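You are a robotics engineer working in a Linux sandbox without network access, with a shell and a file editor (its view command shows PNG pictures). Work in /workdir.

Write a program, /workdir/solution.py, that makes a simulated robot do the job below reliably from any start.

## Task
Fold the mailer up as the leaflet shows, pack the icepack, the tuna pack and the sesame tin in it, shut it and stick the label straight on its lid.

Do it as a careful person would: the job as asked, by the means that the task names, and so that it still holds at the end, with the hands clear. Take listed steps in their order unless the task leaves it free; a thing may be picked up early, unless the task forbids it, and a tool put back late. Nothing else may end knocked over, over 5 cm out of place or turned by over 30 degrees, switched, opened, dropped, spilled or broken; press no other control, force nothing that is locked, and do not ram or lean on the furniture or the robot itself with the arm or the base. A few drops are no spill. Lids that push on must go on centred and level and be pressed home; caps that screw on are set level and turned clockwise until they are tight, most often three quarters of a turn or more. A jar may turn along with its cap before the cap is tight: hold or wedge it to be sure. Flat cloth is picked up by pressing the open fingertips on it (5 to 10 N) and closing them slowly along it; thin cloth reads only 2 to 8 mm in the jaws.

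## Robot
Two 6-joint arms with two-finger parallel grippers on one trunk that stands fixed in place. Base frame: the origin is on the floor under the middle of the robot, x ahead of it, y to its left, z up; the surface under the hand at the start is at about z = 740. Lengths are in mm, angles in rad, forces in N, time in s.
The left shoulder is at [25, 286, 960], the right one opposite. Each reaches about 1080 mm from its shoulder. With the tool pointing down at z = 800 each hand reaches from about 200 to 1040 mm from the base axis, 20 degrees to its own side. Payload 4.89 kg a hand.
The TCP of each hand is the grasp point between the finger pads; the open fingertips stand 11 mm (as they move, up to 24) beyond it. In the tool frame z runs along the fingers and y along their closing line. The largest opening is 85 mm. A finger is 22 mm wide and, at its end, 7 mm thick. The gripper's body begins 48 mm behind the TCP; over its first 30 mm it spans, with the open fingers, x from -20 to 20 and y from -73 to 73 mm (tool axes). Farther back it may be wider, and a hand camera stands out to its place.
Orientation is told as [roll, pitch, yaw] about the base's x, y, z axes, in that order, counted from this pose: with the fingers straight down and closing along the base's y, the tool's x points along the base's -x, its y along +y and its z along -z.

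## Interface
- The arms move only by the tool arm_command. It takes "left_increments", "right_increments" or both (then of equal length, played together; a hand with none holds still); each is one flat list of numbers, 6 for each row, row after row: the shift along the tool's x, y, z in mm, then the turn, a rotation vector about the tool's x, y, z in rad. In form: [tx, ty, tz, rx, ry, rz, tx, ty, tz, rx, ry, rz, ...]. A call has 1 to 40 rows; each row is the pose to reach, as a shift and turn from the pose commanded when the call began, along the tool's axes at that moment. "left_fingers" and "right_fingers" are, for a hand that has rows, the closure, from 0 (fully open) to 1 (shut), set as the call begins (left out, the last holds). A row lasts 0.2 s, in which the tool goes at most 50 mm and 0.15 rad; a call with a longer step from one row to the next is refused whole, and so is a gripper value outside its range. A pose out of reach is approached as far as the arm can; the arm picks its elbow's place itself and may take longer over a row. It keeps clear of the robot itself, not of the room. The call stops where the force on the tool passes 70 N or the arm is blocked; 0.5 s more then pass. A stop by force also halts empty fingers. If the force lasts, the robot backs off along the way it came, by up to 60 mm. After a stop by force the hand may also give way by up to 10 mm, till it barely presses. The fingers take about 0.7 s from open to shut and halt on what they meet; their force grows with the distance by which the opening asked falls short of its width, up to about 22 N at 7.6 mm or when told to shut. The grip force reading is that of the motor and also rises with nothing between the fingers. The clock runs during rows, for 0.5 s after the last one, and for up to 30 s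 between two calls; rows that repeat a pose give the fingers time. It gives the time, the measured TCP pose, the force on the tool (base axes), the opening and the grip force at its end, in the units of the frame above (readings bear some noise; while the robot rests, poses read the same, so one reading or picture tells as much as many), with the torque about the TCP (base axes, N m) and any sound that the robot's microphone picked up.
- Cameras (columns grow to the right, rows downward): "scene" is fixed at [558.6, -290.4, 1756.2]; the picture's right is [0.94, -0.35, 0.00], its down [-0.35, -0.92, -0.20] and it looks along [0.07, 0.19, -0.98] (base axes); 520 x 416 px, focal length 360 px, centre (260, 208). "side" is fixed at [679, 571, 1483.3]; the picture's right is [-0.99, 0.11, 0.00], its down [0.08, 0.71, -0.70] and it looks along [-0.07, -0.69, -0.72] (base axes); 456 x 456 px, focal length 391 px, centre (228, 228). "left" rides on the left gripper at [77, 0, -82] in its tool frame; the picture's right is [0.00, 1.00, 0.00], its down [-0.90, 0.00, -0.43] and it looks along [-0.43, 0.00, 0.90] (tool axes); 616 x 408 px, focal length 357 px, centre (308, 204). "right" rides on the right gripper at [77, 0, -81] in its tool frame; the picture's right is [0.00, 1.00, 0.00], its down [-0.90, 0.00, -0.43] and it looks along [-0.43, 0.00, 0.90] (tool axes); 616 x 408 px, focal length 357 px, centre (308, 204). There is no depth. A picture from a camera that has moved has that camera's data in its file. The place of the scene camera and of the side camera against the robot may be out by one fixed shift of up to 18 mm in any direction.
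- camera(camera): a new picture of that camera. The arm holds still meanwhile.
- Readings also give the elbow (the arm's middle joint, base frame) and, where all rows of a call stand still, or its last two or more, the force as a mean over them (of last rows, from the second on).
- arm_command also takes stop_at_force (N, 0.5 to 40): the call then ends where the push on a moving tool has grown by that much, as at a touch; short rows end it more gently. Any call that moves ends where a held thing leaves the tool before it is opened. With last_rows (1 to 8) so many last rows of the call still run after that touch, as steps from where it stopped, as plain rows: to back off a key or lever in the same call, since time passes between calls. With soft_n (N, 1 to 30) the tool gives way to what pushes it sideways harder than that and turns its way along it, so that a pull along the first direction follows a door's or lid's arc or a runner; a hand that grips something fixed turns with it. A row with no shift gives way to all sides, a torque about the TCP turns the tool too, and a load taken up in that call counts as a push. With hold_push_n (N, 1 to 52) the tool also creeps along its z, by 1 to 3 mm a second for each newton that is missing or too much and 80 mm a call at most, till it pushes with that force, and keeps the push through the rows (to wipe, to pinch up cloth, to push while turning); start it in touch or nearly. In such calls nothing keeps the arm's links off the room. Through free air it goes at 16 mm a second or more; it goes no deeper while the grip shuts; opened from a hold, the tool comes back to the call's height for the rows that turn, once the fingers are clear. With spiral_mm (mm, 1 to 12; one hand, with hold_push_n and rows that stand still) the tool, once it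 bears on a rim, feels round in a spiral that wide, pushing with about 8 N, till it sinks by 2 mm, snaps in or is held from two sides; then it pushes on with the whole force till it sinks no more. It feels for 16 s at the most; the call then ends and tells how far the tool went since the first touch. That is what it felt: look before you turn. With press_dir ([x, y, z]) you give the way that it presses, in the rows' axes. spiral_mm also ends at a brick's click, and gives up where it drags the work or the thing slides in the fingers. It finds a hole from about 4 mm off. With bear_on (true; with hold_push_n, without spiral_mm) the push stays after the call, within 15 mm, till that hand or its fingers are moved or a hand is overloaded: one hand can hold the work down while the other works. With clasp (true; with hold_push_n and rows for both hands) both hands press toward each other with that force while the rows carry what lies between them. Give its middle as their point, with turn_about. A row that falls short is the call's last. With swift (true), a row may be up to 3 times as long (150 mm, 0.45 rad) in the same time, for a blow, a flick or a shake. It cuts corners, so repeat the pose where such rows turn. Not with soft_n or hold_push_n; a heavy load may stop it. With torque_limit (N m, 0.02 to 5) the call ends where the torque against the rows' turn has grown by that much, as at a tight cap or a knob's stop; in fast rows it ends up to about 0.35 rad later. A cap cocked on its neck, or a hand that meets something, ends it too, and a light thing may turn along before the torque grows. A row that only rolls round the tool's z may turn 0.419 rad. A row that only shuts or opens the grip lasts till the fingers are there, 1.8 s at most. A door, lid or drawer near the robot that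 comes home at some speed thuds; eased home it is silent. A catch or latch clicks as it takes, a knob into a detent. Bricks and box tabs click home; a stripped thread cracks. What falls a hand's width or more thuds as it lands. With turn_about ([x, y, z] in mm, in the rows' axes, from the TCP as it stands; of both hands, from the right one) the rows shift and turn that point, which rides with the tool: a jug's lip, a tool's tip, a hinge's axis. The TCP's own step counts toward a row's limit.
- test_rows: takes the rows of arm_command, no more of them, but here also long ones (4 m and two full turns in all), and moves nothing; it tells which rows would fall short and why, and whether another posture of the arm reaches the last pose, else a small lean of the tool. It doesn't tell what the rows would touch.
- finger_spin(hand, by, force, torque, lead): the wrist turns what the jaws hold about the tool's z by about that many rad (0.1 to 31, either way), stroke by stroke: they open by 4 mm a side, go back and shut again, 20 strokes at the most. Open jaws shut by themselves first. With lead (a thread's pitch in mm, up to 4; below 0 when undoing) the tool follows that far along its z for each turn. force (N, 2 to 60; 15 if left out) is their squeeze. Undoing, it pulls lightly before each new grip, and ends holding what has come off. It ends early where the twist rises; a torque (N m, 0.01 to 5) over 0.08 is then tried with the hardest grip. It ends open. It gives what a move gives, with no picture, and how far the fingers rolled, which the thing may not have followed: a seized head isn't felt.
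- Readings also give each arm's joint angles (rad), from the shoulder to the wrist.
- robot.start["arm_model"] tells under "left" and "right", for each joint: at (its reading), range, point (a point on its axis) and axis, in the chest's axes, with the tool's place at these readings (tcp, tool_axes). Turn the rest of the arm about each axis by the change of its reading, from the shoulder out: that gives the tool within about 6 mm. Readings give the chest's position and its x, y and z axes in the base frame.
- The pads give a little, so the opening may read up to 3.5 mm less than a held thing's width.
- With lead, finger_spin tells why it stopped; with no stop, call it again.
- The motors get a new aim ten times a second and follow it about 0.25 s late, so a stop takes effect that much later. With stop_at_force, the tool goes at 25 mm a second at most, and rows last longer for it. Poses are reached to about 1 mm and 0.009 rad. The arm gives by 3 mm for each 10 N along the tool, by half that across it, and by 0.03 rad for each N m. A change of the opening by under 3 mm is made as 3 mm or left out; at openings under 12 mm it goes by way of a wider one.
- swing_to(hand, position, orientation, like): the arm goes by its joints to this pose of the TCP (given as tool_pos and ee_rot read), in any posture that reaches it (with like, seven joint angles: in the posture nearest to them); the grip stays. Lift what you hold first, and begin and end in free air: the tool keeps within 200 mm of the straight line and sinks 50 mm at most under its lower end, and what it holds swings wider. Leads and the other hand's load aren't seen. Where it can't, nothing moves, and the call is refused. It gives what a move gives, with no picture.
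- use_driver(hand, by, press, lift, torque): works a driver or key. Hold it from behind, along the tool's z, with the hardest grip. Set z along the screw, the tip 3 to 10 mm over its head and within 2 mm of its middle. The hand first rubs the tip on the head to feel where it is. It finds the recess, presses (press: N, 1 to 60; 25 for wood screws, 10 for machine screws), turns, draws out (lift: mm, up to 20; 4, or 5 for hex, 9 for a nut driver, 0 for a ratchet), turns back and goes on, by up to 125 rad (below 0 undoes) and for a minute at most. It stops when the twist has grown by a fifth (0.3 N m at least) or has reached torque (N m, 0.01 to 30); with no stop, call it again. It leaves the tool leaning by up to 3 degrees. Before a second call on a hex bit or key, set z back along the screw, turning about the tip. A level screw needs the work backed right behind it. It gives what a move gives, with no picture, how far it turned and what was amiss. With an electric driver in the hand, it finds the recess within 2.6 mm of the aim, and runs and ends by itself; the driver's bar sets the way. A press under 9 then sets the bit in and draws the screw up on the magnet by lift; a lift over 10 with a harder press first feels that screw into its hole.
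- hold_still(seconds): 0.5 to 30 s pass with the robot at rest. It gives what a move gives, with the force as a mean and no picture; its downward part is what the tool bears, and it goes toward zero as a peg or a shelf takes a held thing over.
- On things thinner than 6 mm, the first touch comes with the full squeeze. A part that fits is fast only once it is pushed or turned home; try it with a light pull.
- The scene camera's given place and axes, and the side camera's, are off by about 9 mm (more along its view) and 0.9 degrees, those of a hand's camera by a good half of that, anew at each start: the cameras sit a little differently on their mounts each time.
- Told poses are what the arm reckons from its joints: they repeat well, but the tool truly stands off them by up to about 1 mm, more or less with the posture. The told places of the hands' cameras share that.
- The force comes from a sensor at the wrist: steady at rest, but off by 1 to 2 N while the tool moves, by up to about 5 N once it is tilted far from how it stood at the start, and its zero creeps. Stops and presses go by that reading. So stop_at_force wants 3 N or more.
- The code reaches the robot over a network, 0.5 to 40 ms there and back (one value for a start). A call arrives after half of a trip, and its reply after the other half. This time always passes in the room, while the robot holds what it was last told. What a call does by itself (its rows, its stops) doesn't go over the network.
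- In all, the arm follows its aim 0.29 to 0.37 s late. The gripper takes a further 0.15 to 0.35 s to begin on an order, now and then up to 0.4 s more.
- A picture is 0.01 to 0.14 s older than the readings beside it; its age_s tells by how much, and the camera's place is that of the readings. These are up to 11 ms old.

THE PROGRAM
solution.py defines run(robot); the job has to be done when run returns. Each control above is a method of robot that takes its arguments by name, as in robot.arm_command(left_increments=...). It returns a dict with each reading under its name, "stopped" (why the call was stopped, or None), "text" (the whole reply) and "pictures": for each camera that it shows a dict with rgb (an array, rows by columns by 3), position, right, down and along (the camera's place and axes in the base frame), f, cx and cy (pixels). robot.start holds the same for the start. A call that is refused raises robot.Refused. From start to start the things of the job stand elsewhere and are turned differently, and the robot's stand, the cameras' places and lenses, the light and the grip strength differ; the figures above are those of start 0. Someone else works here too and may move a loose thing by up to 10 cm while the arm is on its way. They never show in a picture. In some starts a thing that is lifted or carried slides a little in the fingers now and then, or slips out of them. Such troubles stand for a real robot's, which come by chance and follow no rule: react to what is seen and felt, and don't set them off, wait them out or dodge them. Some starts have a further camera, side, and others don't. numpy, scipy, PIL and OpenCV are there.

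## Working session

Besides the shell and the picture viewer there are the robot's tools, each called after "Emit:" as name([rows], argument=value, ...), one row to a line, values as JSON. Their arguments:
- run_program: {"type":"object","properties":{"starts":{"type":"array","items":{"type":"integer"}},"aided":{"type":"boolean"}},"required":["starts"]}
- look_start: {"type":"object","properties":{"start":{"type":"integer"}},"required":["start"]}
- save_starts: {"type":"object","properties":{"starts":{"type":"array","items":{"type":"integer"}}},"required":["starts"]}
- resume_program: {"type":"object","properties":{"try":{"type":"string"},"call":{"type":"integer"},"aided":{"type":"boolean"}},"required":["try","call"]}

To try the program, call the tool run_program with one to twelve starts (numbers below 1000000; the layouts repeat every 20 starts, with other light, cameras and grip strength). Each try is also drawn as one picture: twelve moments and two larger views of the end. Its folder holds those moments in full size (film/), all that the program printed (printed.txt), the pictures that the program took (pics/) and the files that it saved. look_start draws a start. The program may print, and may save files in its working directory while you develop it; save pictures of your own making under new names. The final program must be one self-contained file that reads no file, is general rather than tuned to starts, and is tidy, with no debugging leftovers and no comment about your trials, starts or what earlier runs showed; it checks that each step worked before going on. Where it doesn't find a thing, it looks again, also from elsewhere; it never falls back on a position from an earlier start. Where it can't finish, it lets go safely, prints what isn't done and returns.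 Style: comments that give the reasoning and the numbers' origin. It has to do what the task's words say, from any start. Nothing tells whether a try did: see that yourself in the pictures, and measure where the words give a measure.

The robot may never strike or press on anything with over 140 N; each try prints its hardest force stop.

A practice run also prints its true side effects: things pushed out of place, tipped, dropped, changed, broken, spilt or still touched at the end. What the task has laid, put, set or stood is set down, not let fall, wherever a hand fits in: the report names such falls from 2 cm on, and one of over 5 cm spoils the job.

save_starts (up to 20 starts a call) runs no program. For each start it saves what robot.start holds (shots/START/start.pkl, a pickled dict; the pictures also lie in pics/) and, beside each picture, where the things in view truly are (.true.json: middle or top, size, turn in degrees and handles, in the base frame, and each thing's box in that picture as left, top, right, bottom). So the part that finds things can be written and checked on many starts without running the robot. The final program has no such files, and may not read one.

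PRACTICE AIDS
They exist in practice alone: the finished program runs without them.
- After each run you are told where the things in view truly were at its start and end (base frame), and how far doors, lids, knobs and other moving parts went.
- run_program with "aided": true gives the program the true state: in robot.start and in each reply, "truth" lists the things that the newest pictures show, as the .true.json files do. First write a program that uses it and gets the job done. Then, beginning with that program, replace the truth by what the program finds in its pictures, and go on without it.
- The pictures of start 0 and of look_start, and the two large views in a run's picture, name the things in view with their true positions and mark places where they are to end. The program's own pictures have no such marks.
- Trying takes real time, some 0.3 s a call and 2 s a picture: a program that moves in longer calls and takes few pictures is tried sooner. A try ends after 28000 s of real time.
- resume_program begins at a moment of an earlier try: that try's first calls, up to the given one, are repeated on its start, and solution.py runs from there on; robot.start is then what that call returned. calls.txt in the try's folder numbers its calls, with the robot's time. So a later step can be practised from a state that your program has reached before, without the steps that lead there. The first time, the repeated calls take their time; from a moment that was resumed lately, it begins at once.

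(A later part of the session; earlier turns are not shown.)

View /workdir/tmp/o.png

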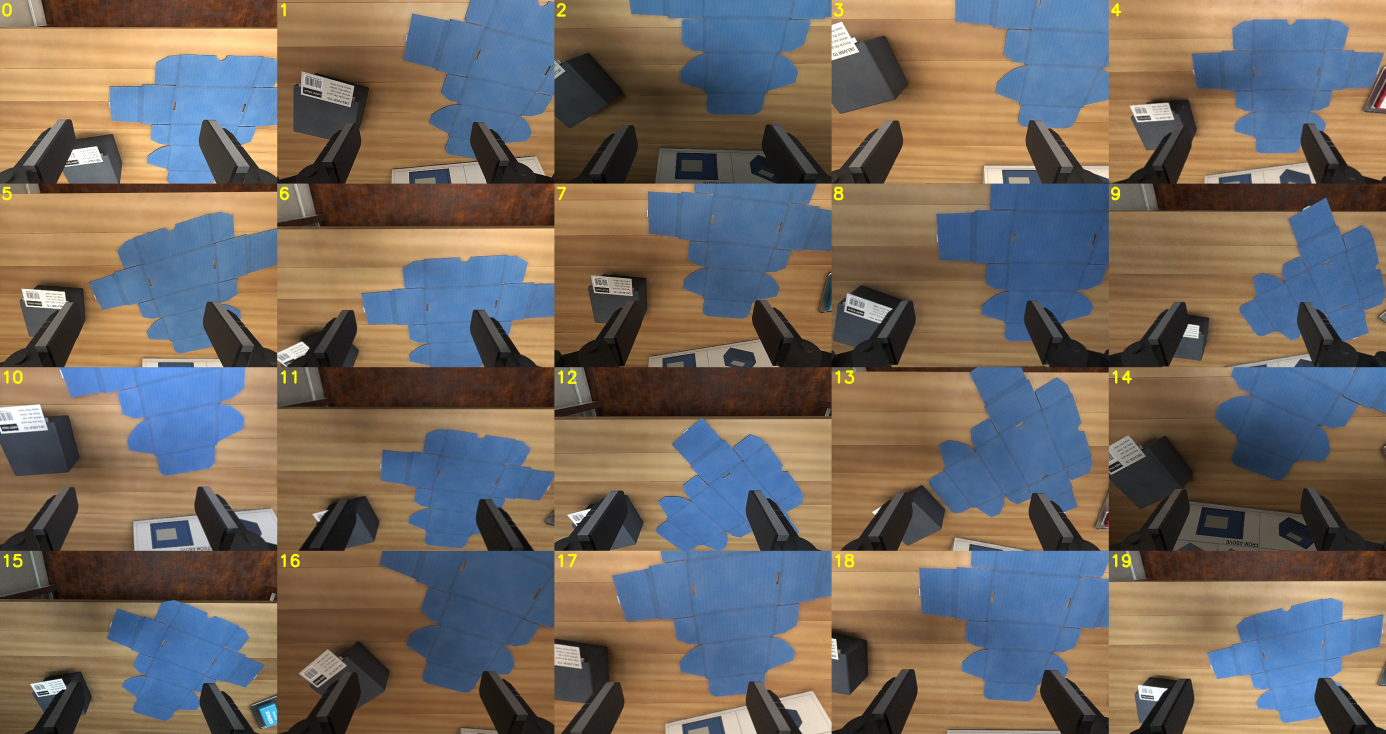

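```bash
cd /workdir && wc -l src/* && cat src/10_base* src/20_model*
```

```text
   79 src/10_base.py
   91 src/20_model.py
  297 src/30_vision.py
  212 src/40_arms.py
   96 src/50_room.py
  454 src/60_job.py
  367 src/70_job2.py
 1596 total
"""Fold a roll-end mailer from its flat blank, pack it, shut it and label it.

Lengths are in mm, angles in degrees and forces in N. Most poses are given in the mailer's
frame: the origin is on the table under the middle of its floor, x points toward the lid,
y to the left and z up. One hand works while the other holds the mailer. Every fold is
written for a worker on the -y side; the other side's fold is its mirror image.
"""
import re
from collections import namedtuple
from contextlib import suppress
from functools import partial
from itertools import product

import cv2
import numpy as np
from scipy.spatial.transform import Rotation

TABLE = 740.0
EX, EY, UP = np.eye(3)


class Setback(Exception):
    """A step did not have its effect."""


# ---------------------------------------------------------------- geometry

def vec(*values):
    return np.array(values, float)


def unit(v):
    return np.asarray(v, float) / np.linalg.norm(v)


def sin(angle):
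    return np.sin(np.radians(angle))


def cos(angle):
    return np.cos(np.radians(angle))


def turn(axis, angle):
    return Rotation.from_rotvec(np.radians(angle) * np.asarray(axis, float)).as_matrix()


def wrap(angle, period=360):
    return (angle + period / 2) % period - period / 2


def steps(first, last, size):
    """Values from first to last, both included, at most size apart."""
    return np.linspace(first, last, max(int(np.ceil(abs(last - first) / size)), 1) + 1)


class Place(namedtuple("Place", "x y yaw")):
    """Where a thing stands on the table, in the base frame."""

    @property
    def origin(self):
        return vec(self.x, self.y, TABLE)

    @property
    def axes(self):
        return turn(UP, self.yaw)

    def to_base(self, points):
        return np.asarray(points, float) @ self.axes.T + self.origin

    def from_base(self, points):
        return (np.asarray(points, float) - self.origin) @ self.axes

    def distance(self, other, radius=100):
        """About how far a point at that radius lies from its counterpart at the other place."""
        swing = np.radians(abs(wrap(self.yaw - other.yaw))) * radius
        return np.hypot(self.x - other.x, self.y - other.y) + swing


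# ---------------------------------------------------------------- the mailer

CARD = 3.0
Panel = namedtuple("Panel", "parent hinge axis outline")


def blank_panels():
    """The blank as measured from above: each panel's parent, crease and flat outline."""
    def both_halves(half):
        return half + [(x, -y) for x, y in reversed(half)]

    panels = {
        "floor": Panel(None, (0, 0), EX, both_halves([(-51.5, 88.5), (51.5, 88.5)])),
        "front": Panel("floor", (-51.5, 0), EY, both_halves([
            (-111, 0), (-112.5, 5.5), (-116.5, 9.5), (-122, 11), (-122, 85), (-51.5, 85)])),
        "back": Panel("floor", (51.5, 0), -EY, both_halves([(51.5, 85), (121.5, 85)])),
        "lid": Panel("back", (121.5, 0), -EY, both_halves([(121.5, 79), (221.5, 79)])),
        "tuck": Panel("lid", (221.5, 0), -EY, both_halves([
            (221.5, 73.3), (265, 73.3), (272.7, 71.5), (279, 67), (283.5, 60.7), (285.5, 53)])),
    }
    ear = [(55, 85), (120, 85), (118.6, 109.5), (104.2, 133.8), (58.5, 133.8), (55, 130)]
    beside = {
        "front ear": ("front", 85, [(-x, y) for x, y in ear]),
        "back ear": ("back", 85, ear),
        "outer": ("floor", 88.5, [(-53.2, 88.5), (53.2, 88.5), (53.2, 159.5), (-53.2, 159.5)]),
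        "top": ("{} outer", 158, [(-49.3, 158), (49.3, 158), (49.3, 165), (-49.3, 165)]),
        "inner": ("{} top", 165, [(-49.3, 165), (49.3, 165), (46.3, 234.5), (-46.3, 234.5)]),
        "wing": ("lid", 79, [(123, 79), (129.5, 97.5), (135.3, 108), (141, 116), (155, 130), (167, 139),
                             (194, 139), (215, 79)]),
    }
    for side, sign in (("left", 1), ("right", -1)):
        for name, (parent, y, outline) in beside.items():
            panels[f"{side} {name}"] = Panel(parent.format(side), (0, sign * y), sign * EX,
                                             [(x, sign * y) for x, y in outline])
    return panels


PANELS = blank_panels()
CREASES = [name for name, panel in PANELS.items() if panel.parent]


def panel_frames(folds):
    """For these crease angles, each panel's rotation and shift from its flat position."""
    frames = {"floor": (np.eye(3), np.zeros(3))}
    for name in CREASES:
        panel = PANELS[name]
        axes, shift = frames[panel.parent]
        hinge, fold = vec(*panel.hinge, CARD / 2), turn(panel.axis, folds.get(name, 0))
        frames[name] = axes @ fold, shift + axes @ (hinge - fold @ hinge)
    return frames


def rim_points(outline, spacing):
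    """Points along an outline, clear of its corners, and the outward normal at each."""
    corners = np.array(outline, float)
    sense = np.sign(cv2.contourArea(corners.astype(np.float32), oriented=True))
    points, normals = [], []
    for a, b in zip(corners, np.roll(corners, -1, axis=0)):
        count = int(np.linalg.norm(b - a) / spacing)
        for i in range(count):
            points.append((*(a + (b - a) * (i + 0.5) / count), 0))
            normals.append(sense * np.cross((*unit(b - a), 0), UP))
    return np.reshape(points, (-1, 3)), np.reshape(normals, (-1, 3))


def face_points(outline, spacing):
    """A grid of points inside an outline."""
    corners = np.array(outline, np.float32)
    (x0, y0), (x1, y1) = corners.min(0) + 3, corners.max(0) - 3
    return np.array([(x, y, CARD / 2) for x in steps(x0, x1, spacing) for y in steps(y0, y1, spacing)
                     if cv2.pointPolygonTest(corners, (float(x), float(y)), False) > 0])


RIMS = {name: rim_points(panel.outline, 7) for name, panel in PANELS.items()}
FACES = {name: face_points(panel.outline, 25) for name, panel in PANELS.items()}


class Mailer(namedtuple("Mailer", "place folds tilt", defaults=[(0, 0, 0)])):
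    """The mailer's place, its crease angles, and the rise, roll and pitch of its floor."""

    def frames(self):
        """Each panel's rotation and shift from the flat blank's coordinates to the base frame."""
        rise, roll, pitch = self.tilt
        axes = self.place.axes @ turn(EX, roll) @ turn(EY, pitch)
        origin = self.place.origin + UP * rise
        return {name: (axes @ a, origin + axes @ t) for name, (a, t) in panel_frames(self.folds).items()}

    def folded(self, folds):
        return self._replace(folds={**self.folds, **folds})
```

```bash
cd /workdir && cat src/30_vision*
```

```text
# ---------------------------------------------------------------- pictures

def sample(image, pixels):
    """The image at these (column, row) positions, interpolated; 0 outside of it."""
    flat = np.reshape(pixels, (-1, pixels.shape[-2], 2)).astype(np.float32)
    values = cv2.remap(np.asarray(image, np.float32), flat, None, cv2.INTER_LINEAR)
    return values.reshape(pixels.shape[:-1])


def square(size):
    return np.ones((size, size), np.uint8)


def contours(mask):
    return cv2.findContours(np.uint8(mask), cv2.RETR_EXTERNAL, cv2.CHAIN_APPROX_SIMPLE)[0]


class View:
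    """A hand camera's picture with its colour classes, which ignore how bright it is.

    mount is the camera's error on its mount: a shift and a turn in its own axes.
    """

    def __init__(self, camera, picture, mount):
        self.camera, self.mount = camera, mount
        self.told_position = np.array(picture["position"], float)
        told = np.array([picture["right"], picture["down"], picture["along"]], float).T
        self.told_axes = Rotation.from_matrix(told).as_matrix()
        self.focal, self.middle = picture["f"], vec(picture["cx"], picture["cy"]) - 0.5
        self.rgb = np.asarray(picture["rgb"], np.float32)
        self.smooth = cv2.GaussianBlur(self.rgb, (0, 0), 0.7) + 1
        self.hue, self.saturation, _ = cv2.split(cv2.cvtColor(self.smooth / 256, cv2.COLOR_RGB2HSV))
        red, _, blue = cv2.split(self.smooth)
        self.card = self.has_hue(220, 16, 0.3)
        self.card_patches = cv2.connectedComponents(cv2.morphologyEx(np.uint8(self.card), cv2.MORPH_OPEN, square(3)))[1]
        # Table and floor: what is warm in colour, wider than the card's brown cut edges, and not
        # enclosed as the packed goods are.
        patches = cv2.connectedComponents(cv2.morphologyEx(np.uint8(red > 1.2 * blue + 4), cv2.MORPH_OPEN, square(7)))[1]
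        self.warm = np.isin(patches, np.r_[patches[0], patches[-1], patches[:, 0], patches[:, -1]]) & (patches > 0)
        wood = self.warm & self.has_hue(33, 11, 0.2)
        self.wood_hue = np.median(self.hue[wood]) if wood.any() else 33
        # Wood and the cut edges cancel out of this, so that it measures the blue cover.
        share = np.median(blue[self.warm] / red[self.warm]) if self.warm.any() else 0.5
        self.blue = self.rgb[..., 2] - share * self.rgb[..., 0]

    def has_hue(self, hue, spread, saturation):
        return (abs(wrap(self.hue - hue)) < spread) & (self.saturation > saturation)

    def pose(self, mount=None):
        mount = self.mount if mount is None else mount
        return self.told_position + self.told_axes @ mount[:3], self.told_axes @ turn(mount[3:], 1)

    def project(self, points, mount=None):
        position, axes = self.pose(mount)
        ahead = (points - position) @ axes
        return self.focal * ahead[..., :2] / np.maximum(ahead[..., 2:], 10) + self.middle

    def from_above(self, image, xs, ys, height):
        """The image as a map of the level plane at that height, indexed by x, then y."""
        grid = np.stack(np.meshgrid(xs, ys, [TABLE + height], indexing="ij"), -1)[:, :, 0]
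        return sample(image, self.project(grid))

    def silhouette(self, frames):
        """The pixels that the mailer covers."""
        mask = np.zeros(self.card.shape, np.uint8)
        for name, (axes, shift) in frames.items():
            for z in (0, CARD):
                corners = np.array([(x, y, z) for x, y in PANELS[name].outline]) @ axes.T + shift
                cv2.fillPoly(mask, [np.round(self.project(corners) * 16).astype(np.int32)], 1, shift=4)
        return mask


def find_edges(inside, outside, cover, pixels, normals, reach):
    """Along each normal, the nearest step from an inside to an outside pixel (nan where none).

    The step is placed to a fraction of a pixel by summing the cover over 3 px to either side.
    """
    offsets = np.arange(-reach - 3, reach + 3.1, 0.5)
    lines = pixels[:, None] + offsets[:, None] * normals[:, None]
    is_step = (sample(inside, lines)[:, :-12] > 0.9) & (sample(outside, lines)[:, 12:] > 0.9)
    windows = np.lib.stride_tricks.sliding_window_view(sample(cover, lines), 13, axis=1)
    high, low = windows[..., :2].mean(-1), windows[..., -2:].mean(-1)
    beyond = (windows.mean(-1) - (high + low) / 2) / np.maximum(high - low, 1) * 6.5
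    found = np.where(is_step & (abs(beyond) < 0.6), offsets[6:-6] + beyond, np.inf)
    nearest = found[np.arange(len(found)), abs(found).argmin(1)]
    return np.where(np.isfinite(nearest), nearest, np.nan)


def solve_step(residuals, values, prior, spread, scale):
    """One Gauss-Newton step that discounts residuals well over scale, held to a prior."""
    errors = residuals(values)
    slopes = np.array([(residuals(values + d) - errors) / 0.01 for d in 0.01 * np.eye(len(values))]).T
    # Neighbouring points share their errors, so each counts as if it were good to only 1.5 px.
    weighted = slopes.T / (1 + (errors / scale) ** 2) ** 2 / 1.5 ** 2
    normal = weighted @ slopes + np.diag(spread ** -2.0)
    return values - np.linalg.solve(normal, weighted @ errors + (values - prior) / spread ** 2)


def scan(votes, around, reach, swing):
    """The place, within that reach and swing, whose points gather the most votes.

    votes lists (view, image of votes, points in the thing's frame).
    """
    shifts = np.array([(x, y, 0) for x in steps(-reach, reach, 12) for y in steps(-reach, reach, 12)])
    votes = [(view, cv2.GaussianBlur(np.float32(image), (0, 0), 3), points) for view, image, points in votes]
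    best = -np.inf, around
    for yaw in around.yaw + steps(-swing, swing, 6):
        turned = around._replace(yaw=yaw)
        scores = sum(sample(image, view.project(turned.to_base(points) + shifts[:, None])).mean(1)
                     for view, image, points in votes)
        dx, dy, _ = shifts[scores.argmax()]
        best = max(best, (scores.max(), Place(around.x + dx, around.y + dy, wrap(yaw))))
    return best[1]


# ---------------------------------------------------------------- finding the mailer

def outline_edges(view, frames, reach):
    """Points on the mailer's silhouette, with the card-to-table edges seen near them."""
    names, points, pixels, normals = [], [], [], []
    for name, (axes, shift) in frames.items():
        rim, outward = RIMS[name]
        rim = rim + UP * CARD * (axes[:, 2] @ (view.pose()[0] - shift) > 0)
        at, ahead, out = (view.project((rim + d) @ axes.T + shift) for d in (0, np.cross(UP, outward), outward))
        normal = (ahead - at)[:, ::-1] * (1, -1)
        normal *= np.sign(np.sum(normal * (out - at), axis=1, keepdims=True))
        names += [name] * len(rim)
        points.append(rim)
        pixels.append(at)
        normals.append(normal / (np.linalg.norm(normal, axis=1, keepdims=True) + 1e-9))
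    names, points, pixels, normals = np.array(names), *map(np.vstack, (points, pixels, normals))
    offsets = find_edges(view.card, view.warm, view.blue, pixels, normals, reach)
    # The cut edge beside a face is at most the card's thickness wide.
    distance = np.linalg.norm(view.pose()[0] - frames["floor"][1])
    beyond = pixels + normals * (2 + CARD * view.focal / distance)
    keep = np.isfinite(offsets) & (sample(view.silhouette(frames), beyond) < 0.1)
    return names[keep], points[keep], (pixels + normals * offsets[:, None])[keep], normals[keep]


def fit_mailer(views, guess, loose=None, mounts=None):
    """Fit the mailer's outline to the pictures.

    loose maps the creases that may differ from the guess to their spread. With mounts, the
    cameras' errors are fitted too, and updated in place. Returns the mailer and how many
    outline points bear it out.
    """
    loose, mounts = loose or {}, mounts or {}
    prior = np.r_[guess.place, 0, 0, 0, [guess.folds.get(name, 0) for name in loose], np.zeros(6 * len(mounts))]
    tilt = (1.0, 0.3, 0.7) if guess.folds else (0.01, 0.01, 0.01)
    spread = np.r_[20, 20, 8, tilt, list(loose.values()), [5, 5, 5, 0.6, 0.6, 0.6] * len(mounts)]
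    values = np.concatenate([prior[:6 + len(loose)], *mounts.values()])

    def unpack(v):
        mailer = Mailer(Place(*v[:3]), guess.folds, tuple(v[3:6])).folded(dict(zip(loose, v[6:])))
        return mailer, dict(zip(mounts, v[6 + len(loose):].reshape(-1, 6)))

    def residuals(v):
        mailer, trial_mounts = unpack(v)
        frames, errors = mailer.frames(), []
        for view, (names, points, seen, normals) in zip(views, pairs):
            placed = points.copy()
            for name in set(names):
                placed[names == name] = points[names == name] @ frames[name][0].T + frames[name][1]
            errors.append(np.sum((view.project(placed, trial_mounts.get(view.camera)) - seen) * normals, axis=1))
        return np.concatenate(errors)

    for reach in (24, 18, 12, 8, 5, 3, 3):
        frames = unpack(values)[0].frames()
        pairs = [outline_edges(view, frames, reach) for view in views]
        for _ in range(2):
            values = solve_step(residuals, values, prior, spread, reach / 2)
        for camera, mount in unpack(values)[1].items():
            mounts[camera][:] = mount
    return unpack(values)[0], int(np.sum(abs(residuals(values)) < 1.2))


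def search_mailer(views, guess, reach, swing):
    """The guess, moved to where it lies on the most blue and the least wood."""
    frames = panel_frames(guess.folds)
    points = np.vstack([FACES[name] @ axes.T + shift for name, (axes, shift) in frames.items()])
    votes = [(view, view.card - 2.0 * view.warm, points) for view in views]
    return guess._replace(place=scan(votes, guess.place, reach, swing))


def mismatch(views, mailer):
    """Card that sticks out of the mailer's silhouette plus wood inside of it, as a share of its area."""
    frames, wrong, area = mailer.frames(), 0, 1
    for view in views:
        mask, patches = view.silhouette(frames), view.card_patches
        inner, outside = cv2.erode(mask, square(5)) > 0, cv2.dilate(mask, square(5)) == 0
        own = np.bincount(patches[inner], minlength=patches.max() + 1) > 50
        wrong += np.count_nonzero(own[patches[outside & (patches > 0)]]) + np.count_nonzero(view.warm & inner)
        area += np.count_nonzero(mask)
    return wrong / area


def search_folds(views, guess, creases):
    """The guess, with each of these creases in turn at the angle that suits the pictures best."""
    for name in creases:
        expected = guess.folds.get(name, 0)
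        # A small charge on each degree keeps a panel that hides in the silhouette at its expected angle.
        angle = min(expected + np.arange(-140, 100, 5),
                    key=lambda a: 2e-5 * abs(a - expected) + mismatch(views, guess.folded({name: a})))
        guess = guess.folded({name: angle})
    return guess


# ---------------------------------------------------------------- finding the other things

# Sizes as measured from above, and the hues of the goods' tops.
Good = namedtuple("Good", "name length width hue")
GOODS = [
    Good("icepack", 105, 52, (188, 15)),
    Good("tuna pack", 100, 48, (357, 11)),
    Good("sesame tin", 50, 50, (48, 12)),
]
GOOD_HEIGHT, TRAY_FLOOR = 16, 4
LABEL_OUTLINE = [(-23, -45), (23, -45), (23, 45), (-23, 45)]
FEEDER_HEIGHT = 75


def find_good(views, good, top):
    """The place of a good whose top is at that height, with yaw along its length, or None."""
    found = []
    # Strong colour alone sets the tin off from the wood, but gloss can pale the tops.
    for view, saturation in product(views, (0.6, 0.45, 0.3)):
        x, y, z = view.pose()[0]
        xs, ys = x + np.arange(-500, 600), y + np.arange(-600, 600)
        coloured = view.has_hue(*good.hue, saturation) & (abs(view.hue - view.wood_hue) > 5)
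        mask = np.uint8(view.from_above(coloured, xs, ys, top) > 0.5)
        # Closing the gaps that print and stickers leave makes the top one patch.
        for contour in contours(cv2.morphologyEx(mask, cv2.MORPH_CLOSE, square(7))):
            (j, i), (a, b), angle = cv2.minAreaRect(contour)
            place = Place(xs[0] + i, ys[0] + j, wrap(90 * (a > b) - angle, 180))
            misfit = max(abs(max(a, b) - good.length), abs(min(a, b) - good.width))
            if misfit < 13 and cv2.contourArea(contour) > 0.4 * a * b:
                # The steeper the view, the less the sides add to the patch.
                found.append((misfit + 10 * np.hypot(place.x - x, place.y - y) / (z - TABLE), place))
    return min(found)[1] if found else None


def search_label(views, around, reach):
    """Where a white patch of the label's size has the feeder's grey top behind it and wood in front."""
    label = face_points(LABEL_OUTLINE, 14) * (1, 1, 0) + UP * FEEDER_HEIGHT
    feeder = np.array([(x, y, FEEDER_HEIGHT) for x in (32, 57, 82, 107) for y in (-48, -16, 16, 48)])
    beside = np.array([(x, y, FEEDER_HEIGHT) for x in (-45, 20, 80, 145) for y in (-90, -30, 30, 90)
                       if abs(y) > 60 or abs(x - 50) > 90])
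    votes = []
    for view in views:
        # In the blue channel the label is over twice as bright as wood, and the feeder at most as bright.
        white = np.clip(2 * np.log2(view.smooth[..., 2] / np.median(view.smooth[..., 2][view.warm])) - 1, -1, 1)
        grey = view.saturation < 0.3
        # The shut fingers, grey too, come in 10 degrees below the picture's middle and widen from there.
        rows, columns = np.indices(grey.shape)
        clear = abs(columns - view.middle[0]) > 45 + 0.9 * (rows - view.middle[1] - 0.18 * view.focal)
        votes += [(view, clear * np.where(grey, white, -1), label), (view, clear * np.where(grey, -white, -1), feeder),
                  (view, clear * np.where(view.warm, 0.5, -0.5), beside)]
    return scan(votes, around, reach, 60)


def fit_label(views, middle, axes, spread):
    """Fit the label's outline, from this guess with these spreads of shift and turn in its axes.

    Returns its middle, its axes and the share of its outline that bears them out.
    """
    rim, outward = rim_points(LABEL_OUTLINE, 4)

    def placed(v, points):
        return middle + (points @ turn(v[3:], 1).T + v[:3]) @ axes.T

    def paper_edges(view, reach):
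        pixels = view.project(placed(values, rim))
        normals = view.project(placed(values, rim + outward)) - pixels
        normals /= np.linalg.norm(normals, axis=1, keepdims=True)
        # The weakest channel is high on white alone. The print is filled in, as the margin encloses it.
        white = view.rgb.min(axis=2)
        paper = np.percentile(sample(white, view.project(placed(values, rim * 0.7))), 85)
        patch = np.uint8((white > 0.68 * paper) & (view.saturation < 0.27))
        cv2.drawContours(patch, contours(patch), -1, 1, -1)
        cover = np.where(cv2.erode(patch, square(3)), paper, np.minimum(white, paper))
        offsets = find_edges(patch, 1 - patch, cover, pixels, normals, reach)
        keep = np.isfinite(offsets)
        return rim[keep], (pixels + normals * offsets[:, None])[keep], normals[keep]

    def residuals(v):
        return np.concatenate([np.sum((view.project(placed(v, points)) - seen) * normals, axis=1)
                               for view, (points, seen, normals) in zip(views, pairs)])

    values = np.zeros(6)
    for reach in (24, 16, 10, 5, 3, 3):
        pairs = [paper_edges(view, reach) for view in views]
        for _ in range(2):
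            values = solve_step(residuals, values, np.zeros(6), np.array(spread, float), reach / 2)
    support = np.sum(abs(residuals(values)) < 1.5) / len(rim) / len(views)
    return placed(values, np.zeros(3)), axes @ turn(values[3:], 1), support
```

```bash
cd /workdir && cat src/40_arms* src/50_room*
```

```text
# ---------------------------------------------------------------- tool poses

Pose = namedtuple("Pose", "position axes")
FULL_GAP = 85.0
SHUT_TIP = vec(0, 0, 24)
CAMERA_ON_TOOL, CAMERA_TILT = vec(77, 0, -82), 25.5


def pointing(along, camera):
    """Tool axes with the fingers along that direction and the camera's side toward the other."""
    z = unit(along)
    x = unit(camera - z * (z @ camera))
    return np.column_stack([x, np.cross(z, x), z])


def lean(x, y, camera=-EX):
    """Tool axes with the fingers down and the wrist leaning by these angles toward +x and +y."""
    return pointing(-vec(sin(x) / cos(x), sin(y) / cos(y), 1), camera)


def between_tips(gap):
    """The tool's point midway between the fingertips, which swing back on 57 mm links as they open."""
    return vec(0, 0, 24.2 - 0.93 * (57.1 - np.sqrt(57.1 ** 2 - (gap / 2 - 5) ** 2)))


def pad_end(axes, gap, side):
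    """The tool's point at the end of the pad of the finger on that side."""
    return between_tips(gap) + EY * np.sign(axes[:, 1] @ side) * gap / 2


def foremost(axes, direction, gap=0, side=None):
    """The tool's point that meets a plane first: on the shut tips, or on the finger on that side."""
    # A fingertip's corners: across its width, out from the pad's face and back from its end.
    corners = np.array([(sign * x, y, -z) for sign in (1, -1) for x, y, z in (
        (9, 0, 0), (11, 0, 2), (9, 6.5, 0), (11, 6.5, 2), (7.5, 13, 6.5))])
    if side is None:
        corners = corners[corners[:, 1] > 0]
        corners = np.vstack([corners, corners * (1, -1, 1)]) + SHUT_TIP
    else:
        corners = corners * (1, np.sign(axes[:, 1] @ side), 1) + pad_end(axes, gap, side)
    ahead = axes.T @ direction
    depths = corners @ ahead
    # Corners within a millimetre or so of each other share the contact.
    middle = np.average(corners, axis=0, weights=np.exp((depths - depths.max()) / 0.7))
    return middle + ahead * (depths.max() - middle @ ahead)


def tip_at(point, axes, on_tool=SHUT_TIP):
    """The pose with these axes that brings that point of the tool to the point."""
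    return Pose(np.asarray(point, float) - axes @ on_tool, axes)


def touching(point, axes, direction=-UP):
    """The pose in which the shut fingertips, going in that direction, just touch at the point."""
    return tip_at(point, axes, foremost(axes, direction))


def camera_at(position, target, fingers=EX):
    """The pose in which the camera looks from there at the target, the fingers to that side of it."""
    axes = pointing(np.subtract(target, position), -fingers) @ turn(EY, CAMERA_TILT)
    return tip_at(position, axes, CAMERA_ON_TOOL)


def shifted(pose, by):
    return Pose(pose.position + by, pose.axes)


def swung(pose, centre, axis, angle):
    swing = turn(axis, angle)
    return Pose(centre + swing @ (pose.position - centre), swing @ pose.axes)


class Frame(namedtuple("Frame", "place mirror")):
    """A thing's frame, with y reversed if mirror is -1. The gripper is its own mirror image."""

    @property
    def axes(self):
        return self.place.axes * (1, self.mirror, 1)

    def to_base(self, pose):
        return Pose(self.place.origin + self.axes @ pose.position, self.axes @ pose.axes * (1, self.mirror, 1))

    def from_base(self, pose):
        return Pose((pose.position - self.place.origin) @ self.axes, self.axes.T @ pose.axes * (1, self.mirror, 1))


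# ---------------------------------------------------------------- moving the arms

class Arms:
    """Both hands, moved through poses given in the frame that the work is done in."""

    def __init__(self, robot):
        self.robot, self.readings = robot, robot.start
        self.frame = Frame(Place(0, 0, 0), 1)
        self.hands = {side: Hand(self, side) for side in ("left", "right")}
        self.clicked = False

    def move(self, paths, gaps=None, step=40, dwell=0, **options):
        """Take hands through their poses together, step mm a row; True if a touch ended it."""
        hands, count = list(paths), max(map(len, paths.values()))
        stations = [[self.frame.to_base(path[min(i, len(path) - 1)]) for path in paths.values()] for i in range(count)]
        rows = self.fill_in(hands, stations + stations[-1:] * dwell, step)
        for hand, gap in (gaps or {}).items():
            if gap is not None:
                options[f"{hand.side}_fingers"] = float(np.clip(1 - gap / FULL_GAP, 0, 1))
        while rows:
            stopped = self.send(hands, rows[:40], options)
            if stopped and "held thing left" in stopped:
                # Said also when a pinched flap springs out of opening fingers. Steps that carry
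                # something check their grip themselves.
                rows = self.fill_in(hands, rows[int(re.search(r"row (\d+)", stopped).group(1)) - 1:], step)
            elif stopped and "stop_at_force" not in options:
                raise Setback(stopped)
            elif stopped:
                return True
            else:
                rows = rows[40:]
        for hand in hands:
            hand.settle("hold_push_n" in options)
        return False

    @staticmethod
    def fill_in(hands, stations, step):
        """Rows through the stations, at most step mm and 0.13 rad apart (the robot allows 0.15)."""
        rows = []
        for starts, ends in zip([[hand.commanded for hand in hands]] + stations, stations):
            legs = [(a, b.position - a.position, Rotation.from_matrix(a.axes.T @ b.axes).as_rotvec())
                    for a, b in zip(starts, ends)]
            size = max(max(np.linalg.norm(shift) / step, np.linalg.norm(spin) / 0.13, 1) for _, shift, spin in legs)
            rows += [[Pose(a.position + shift * part, a.axes @ Rotation.from_rotvec(spin * part).as_matrix())
                      for a, shift, spin in legs] for part in steps(0, size, 1)[1:] / size]
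        return rows

    def send(self, hands, rows, options):
        increments = {}
        for hand, poses in zip(hands, zip(*rows)):
            origin, axes = hand.commanded
            increments[f"{hand.side}_increments"] = [float(value) for pose in poses for value in (
                *(pose.position - origin) @ axes, *Rotation.from_matrix(axes.T @ pose.axes).as_rotvec())]
        self.readings = self.robot.arm_command(**increments, **options)
        self.clicked |= "click" in str(self.readings.get("heard"))
        for hand, pose in zip(hands, rows[-1]):
            hand.commanded = pose
        if self.readings["stopped"]:
            for hand in self.hands.values():
                hand.commanded = hand.measured
        return self.readings["stopped"]


class Hand:
    """One hand. Rows count from the commanded pose, which the robot doesn't tell; it is tracked here."""

    def __init__(self, arms, side):
        self.arms, self.side = arms, side
        self.commanded, self.loaded = self.measured, False
        self.mount = np.zeros(6)

    def reading(self, name):
        return self.arms.readings[f"{self.side}_{name}"]

    @property
    def measured(self):
        axes = Rotation.from_euler("xyz", self.reading("ee_rot")).as_matrix() * (-1, 1, -1)
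        return Pose(np.array(self.reading("tool_pos"), float), axes)

    @property
    def pose(self):
        return self.arms.frame.from_base(self.measured)

    @property
    def aim(self):
        return self.arms.frame.from_base(self.commanded)

    @property
    def gap(self):
        return self.reading("finger_gap")

    @property
    def force(self):
        force = self.arms.readings.get(f"{self.side}_mean force", self.reading("contact_force"))
        return np.array(force, float) @ self.arms.frame.axes

    def point(self, on_tool=SHUT_TIP):
        return self.pose.position + self.pose.axes @ on_tool

    def settle(self, pushing):
        """Bring the tracked command up to date, and make sure that the pose was reached."""
        load = np.linalg.norm(self.force)
        if pushing or self.loaded:
            # A held push moves the command unseen. It equals the reading again once the hand is free.
            self.commanded, self.loaded = self.measured, pushing or load > 6
        elif np.linalg.norm(self.measured.position - self.commanded.position) > 8 + 0.45 * load:
            raise Setback(f"the {self.side} hand fell short of its pose")

    def move(self, *path, gap=None, **options):
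        return self.arms.move({self: list(path)}, {self: gap}, **options)

    def shift(self, by, **options):
        return self.move(shifted(self.aim, np.asarray(by, float)), **options)

    def grip(self, gap, dwell=4):
        self.move(self.aim, gap=gap, dwell=dwell)

    def push(self, force, direction, *path, **options):
        """Push that way with that force, along the path or on the spot."""
        press = self.commanded.axes.T @ self.arms.frame.axes @ unit(direction)
        self.move(*(path or [self.aim]), hold_push_n=force, press_dir=press.tolist(), **options)

    def view(self):
        return View(self.side, self.arms.robot.camera(camera=self.side)["pictures"][self.side], self.mount)


# ---------------------------------------------------------------- choosing where to work

def zone(*boxes):
    """Points that fill boxes given as (x from, x to, y from, y to)."""
    return np.array([(x, y, 0) for x0, x1, y0, y1 in boxes for x in steps(x0, x1, 25) for y in steps(y0, y1, 25)])


# What the card and the hands sweep in the mailer's frame, with the worker on the -y side:
# first below the top of the tray's goods, then below the top of the feeder.
Sweep = namedtuple("Sweep", "low high")
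BLANK = zone((-122, 195, -136, 136), (-53, 53, -238, 238), (195, 286, -90, 90))
BACK_WALL_SWEEP = Sweep(np.vstack([BLANK, zone((130, 260, -140, -50), (-30, 10, 150, 260))]),
                        zone((130, 320, -250, -50), (-110, 50, 150, 290)))
EARS_SWEEP = Sweep(zone((-130, 130, -270, -85), (-53, 53, -238, 260)), zone((-220, 180, -320, 0), (-110, 50, 150, 290)))
SIDE_WALL_SWEEP = Sweep(zone((-35, 20, -370, -238), (-53, 53, -238, 90)), zone((-110, 50, -400, -90)))
BOX, OPEN_LID = (-53, 53, -90, 90), (-53, 190, -140, 140)
BOX_SWEEP = Sweep(zone(BOX), zone(BOX))
PACKING_SWEEP = Sweep(zone(BOX, (-53, 150, -190, -90)), zone(OPEN_LID))
WING_SWEEP = Sweep(zone(BOX), zone(OPEN_LID, (25, 85, -335, -90)))


def mirrored(sweep, mirror):
    return Sweep(*(points * (1, mirror, 1) for points in sweep))


class Room:
    """A map of the table's free top: whatever looked like wood in any picture, and the blank."""

    CELL = 5
    XS, YS = np.arange(200, 1300, CELL), np.arange(-900, 900, CELL)

    def __init__(self, views, mailer, goods, label):
        free = np.zeros((len(self.XS), len(self.YS)), np.uint8)
        for view in views:
            # The floor is redder than the table's wood, and everything else is greyer or bluer.
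            tint = np.log(view.smooth[..., 1:] / view.smooth[..., :1])
            usual = np.median(tint[view.warm & (tint[..., 0] > -0.45)], axis=0)
            wood = (abs(tint - usual) < (0.14, 0.3)).all(axis=2)
            free |= view.from_above(wood, self.XS, self.YS, 0) > 0.5
        beside = abs(self.YS - mailer.place.y) < 450
        self.edge = self.XS[np.argmax(free[:, beside].mean(axis=1) > 0.4)]
        # The blank may be 10 mm off as yet, as the cameras' mounts are still unknown.
        covered = np.zeros_like(free)
        for panel in PANELS.values():
            corners = mailer.place.to_base([(x, y, 0) for x, y in panel.outline])
            cv2.fillPoly(covered, [np.int32(self.cells(corners).round())], 1)
        free |= cv2.dilate(covered, square(5))
        free[self.XS < self.edge + 15] = 1
        free = cv2.morphologyEx(free, cv2.MORPH_CLOSE, square(4))
        self.mark(free, label, 52, 0)
        # No part of the tray is farther than 100 mm from a good.
        free_above = free.copy()
        for place in goods:
            self.mark(free_above, place, 110, 1)
        self.margins = [self.CELL * (cv2.distanceTransform(area, cv2.DIST_L2, 5)
                                     - cv2.distanceTransform(1 - area, cv2.DIST_L2, 5)) for area in (free, free_above)]

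    def cells(self, points):
        return (points[..., 1::-1] - (self.YS[0], self.XS[0])) / self.CELL

    def mark(self, area, place, radius, value):
        cv2.circle(area, np.int32(self.cells(place.origin).round()).tolist(), radius // self.CELL, value, -1)

    def clearance(self, sweep, places):
        """How far the sweep keeps from everything else, with the mailer at each of these places."""
        x, y, yaw = np.array(places).T[..., None]
        least = np.inf
        for (along, across, _), margin in zip((points.T for points in sweep), self.margins):
            placed = np.stack([x + along * cos(yaw) - across * sin(yaw), y + along * sin(yaw) + across * cos(yaw)], -1)
            least = np.minimum(least, sample(margin, self.cells(placed)).min(axis=1))
        return least

    def best_place(self, sweeps, now):
        """The place for this work, and its merit in mm of clearance."""
        # The floor has to lie on the table, and the wrists have to clear the robot's trunk. Beyond
        # that, near and square to the robot suits both arms best.
        nearest = max(self.edge + 65, NEAREST_WORK)
        places = [now] + [Place(x, y, yaw) for x in nearest + np.arange(0, 61, 10)
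                          for y in np.arange(-220, 221, 10) for yaw in (-5, 0, 5)]
        x, y, yaw = np.array(places).T
        merit = np.min([self.clearance(sweep, places) for sweep in sweeps], axis=0).clip(max=30)
        merit -= 0.1 * abs(x - nearest) + 0.04 * abs(y) + 0.5 * abs(yaw)
        merit[0] += 6 if now.x > nearest - 8 else -np.inf
        return places[merit.argmax()], merit.max()

    def way(self, start, end, sweep):
        """Places from start to end, bowed sideways or turning early or late if that clears more."""
        parts = steps(0, 1, 10 / max(start.distance(end), 10))[1:]
        change = vec(end.x - start.x, end.y - start.y, wrap(end.yaw - start.yaw))
        ways = [[Place(*(start + change * (t, t, t ** late) + EY * bow * sin(180 * t))) for t in parts]
                for bow in (0, 25, -25) for late in (1, 2, 0.6)]
        return max(ways, key=lambda places: self.clearance(sweep, places).clip(max=10).sum())


NEAREST_WORK = 500
```

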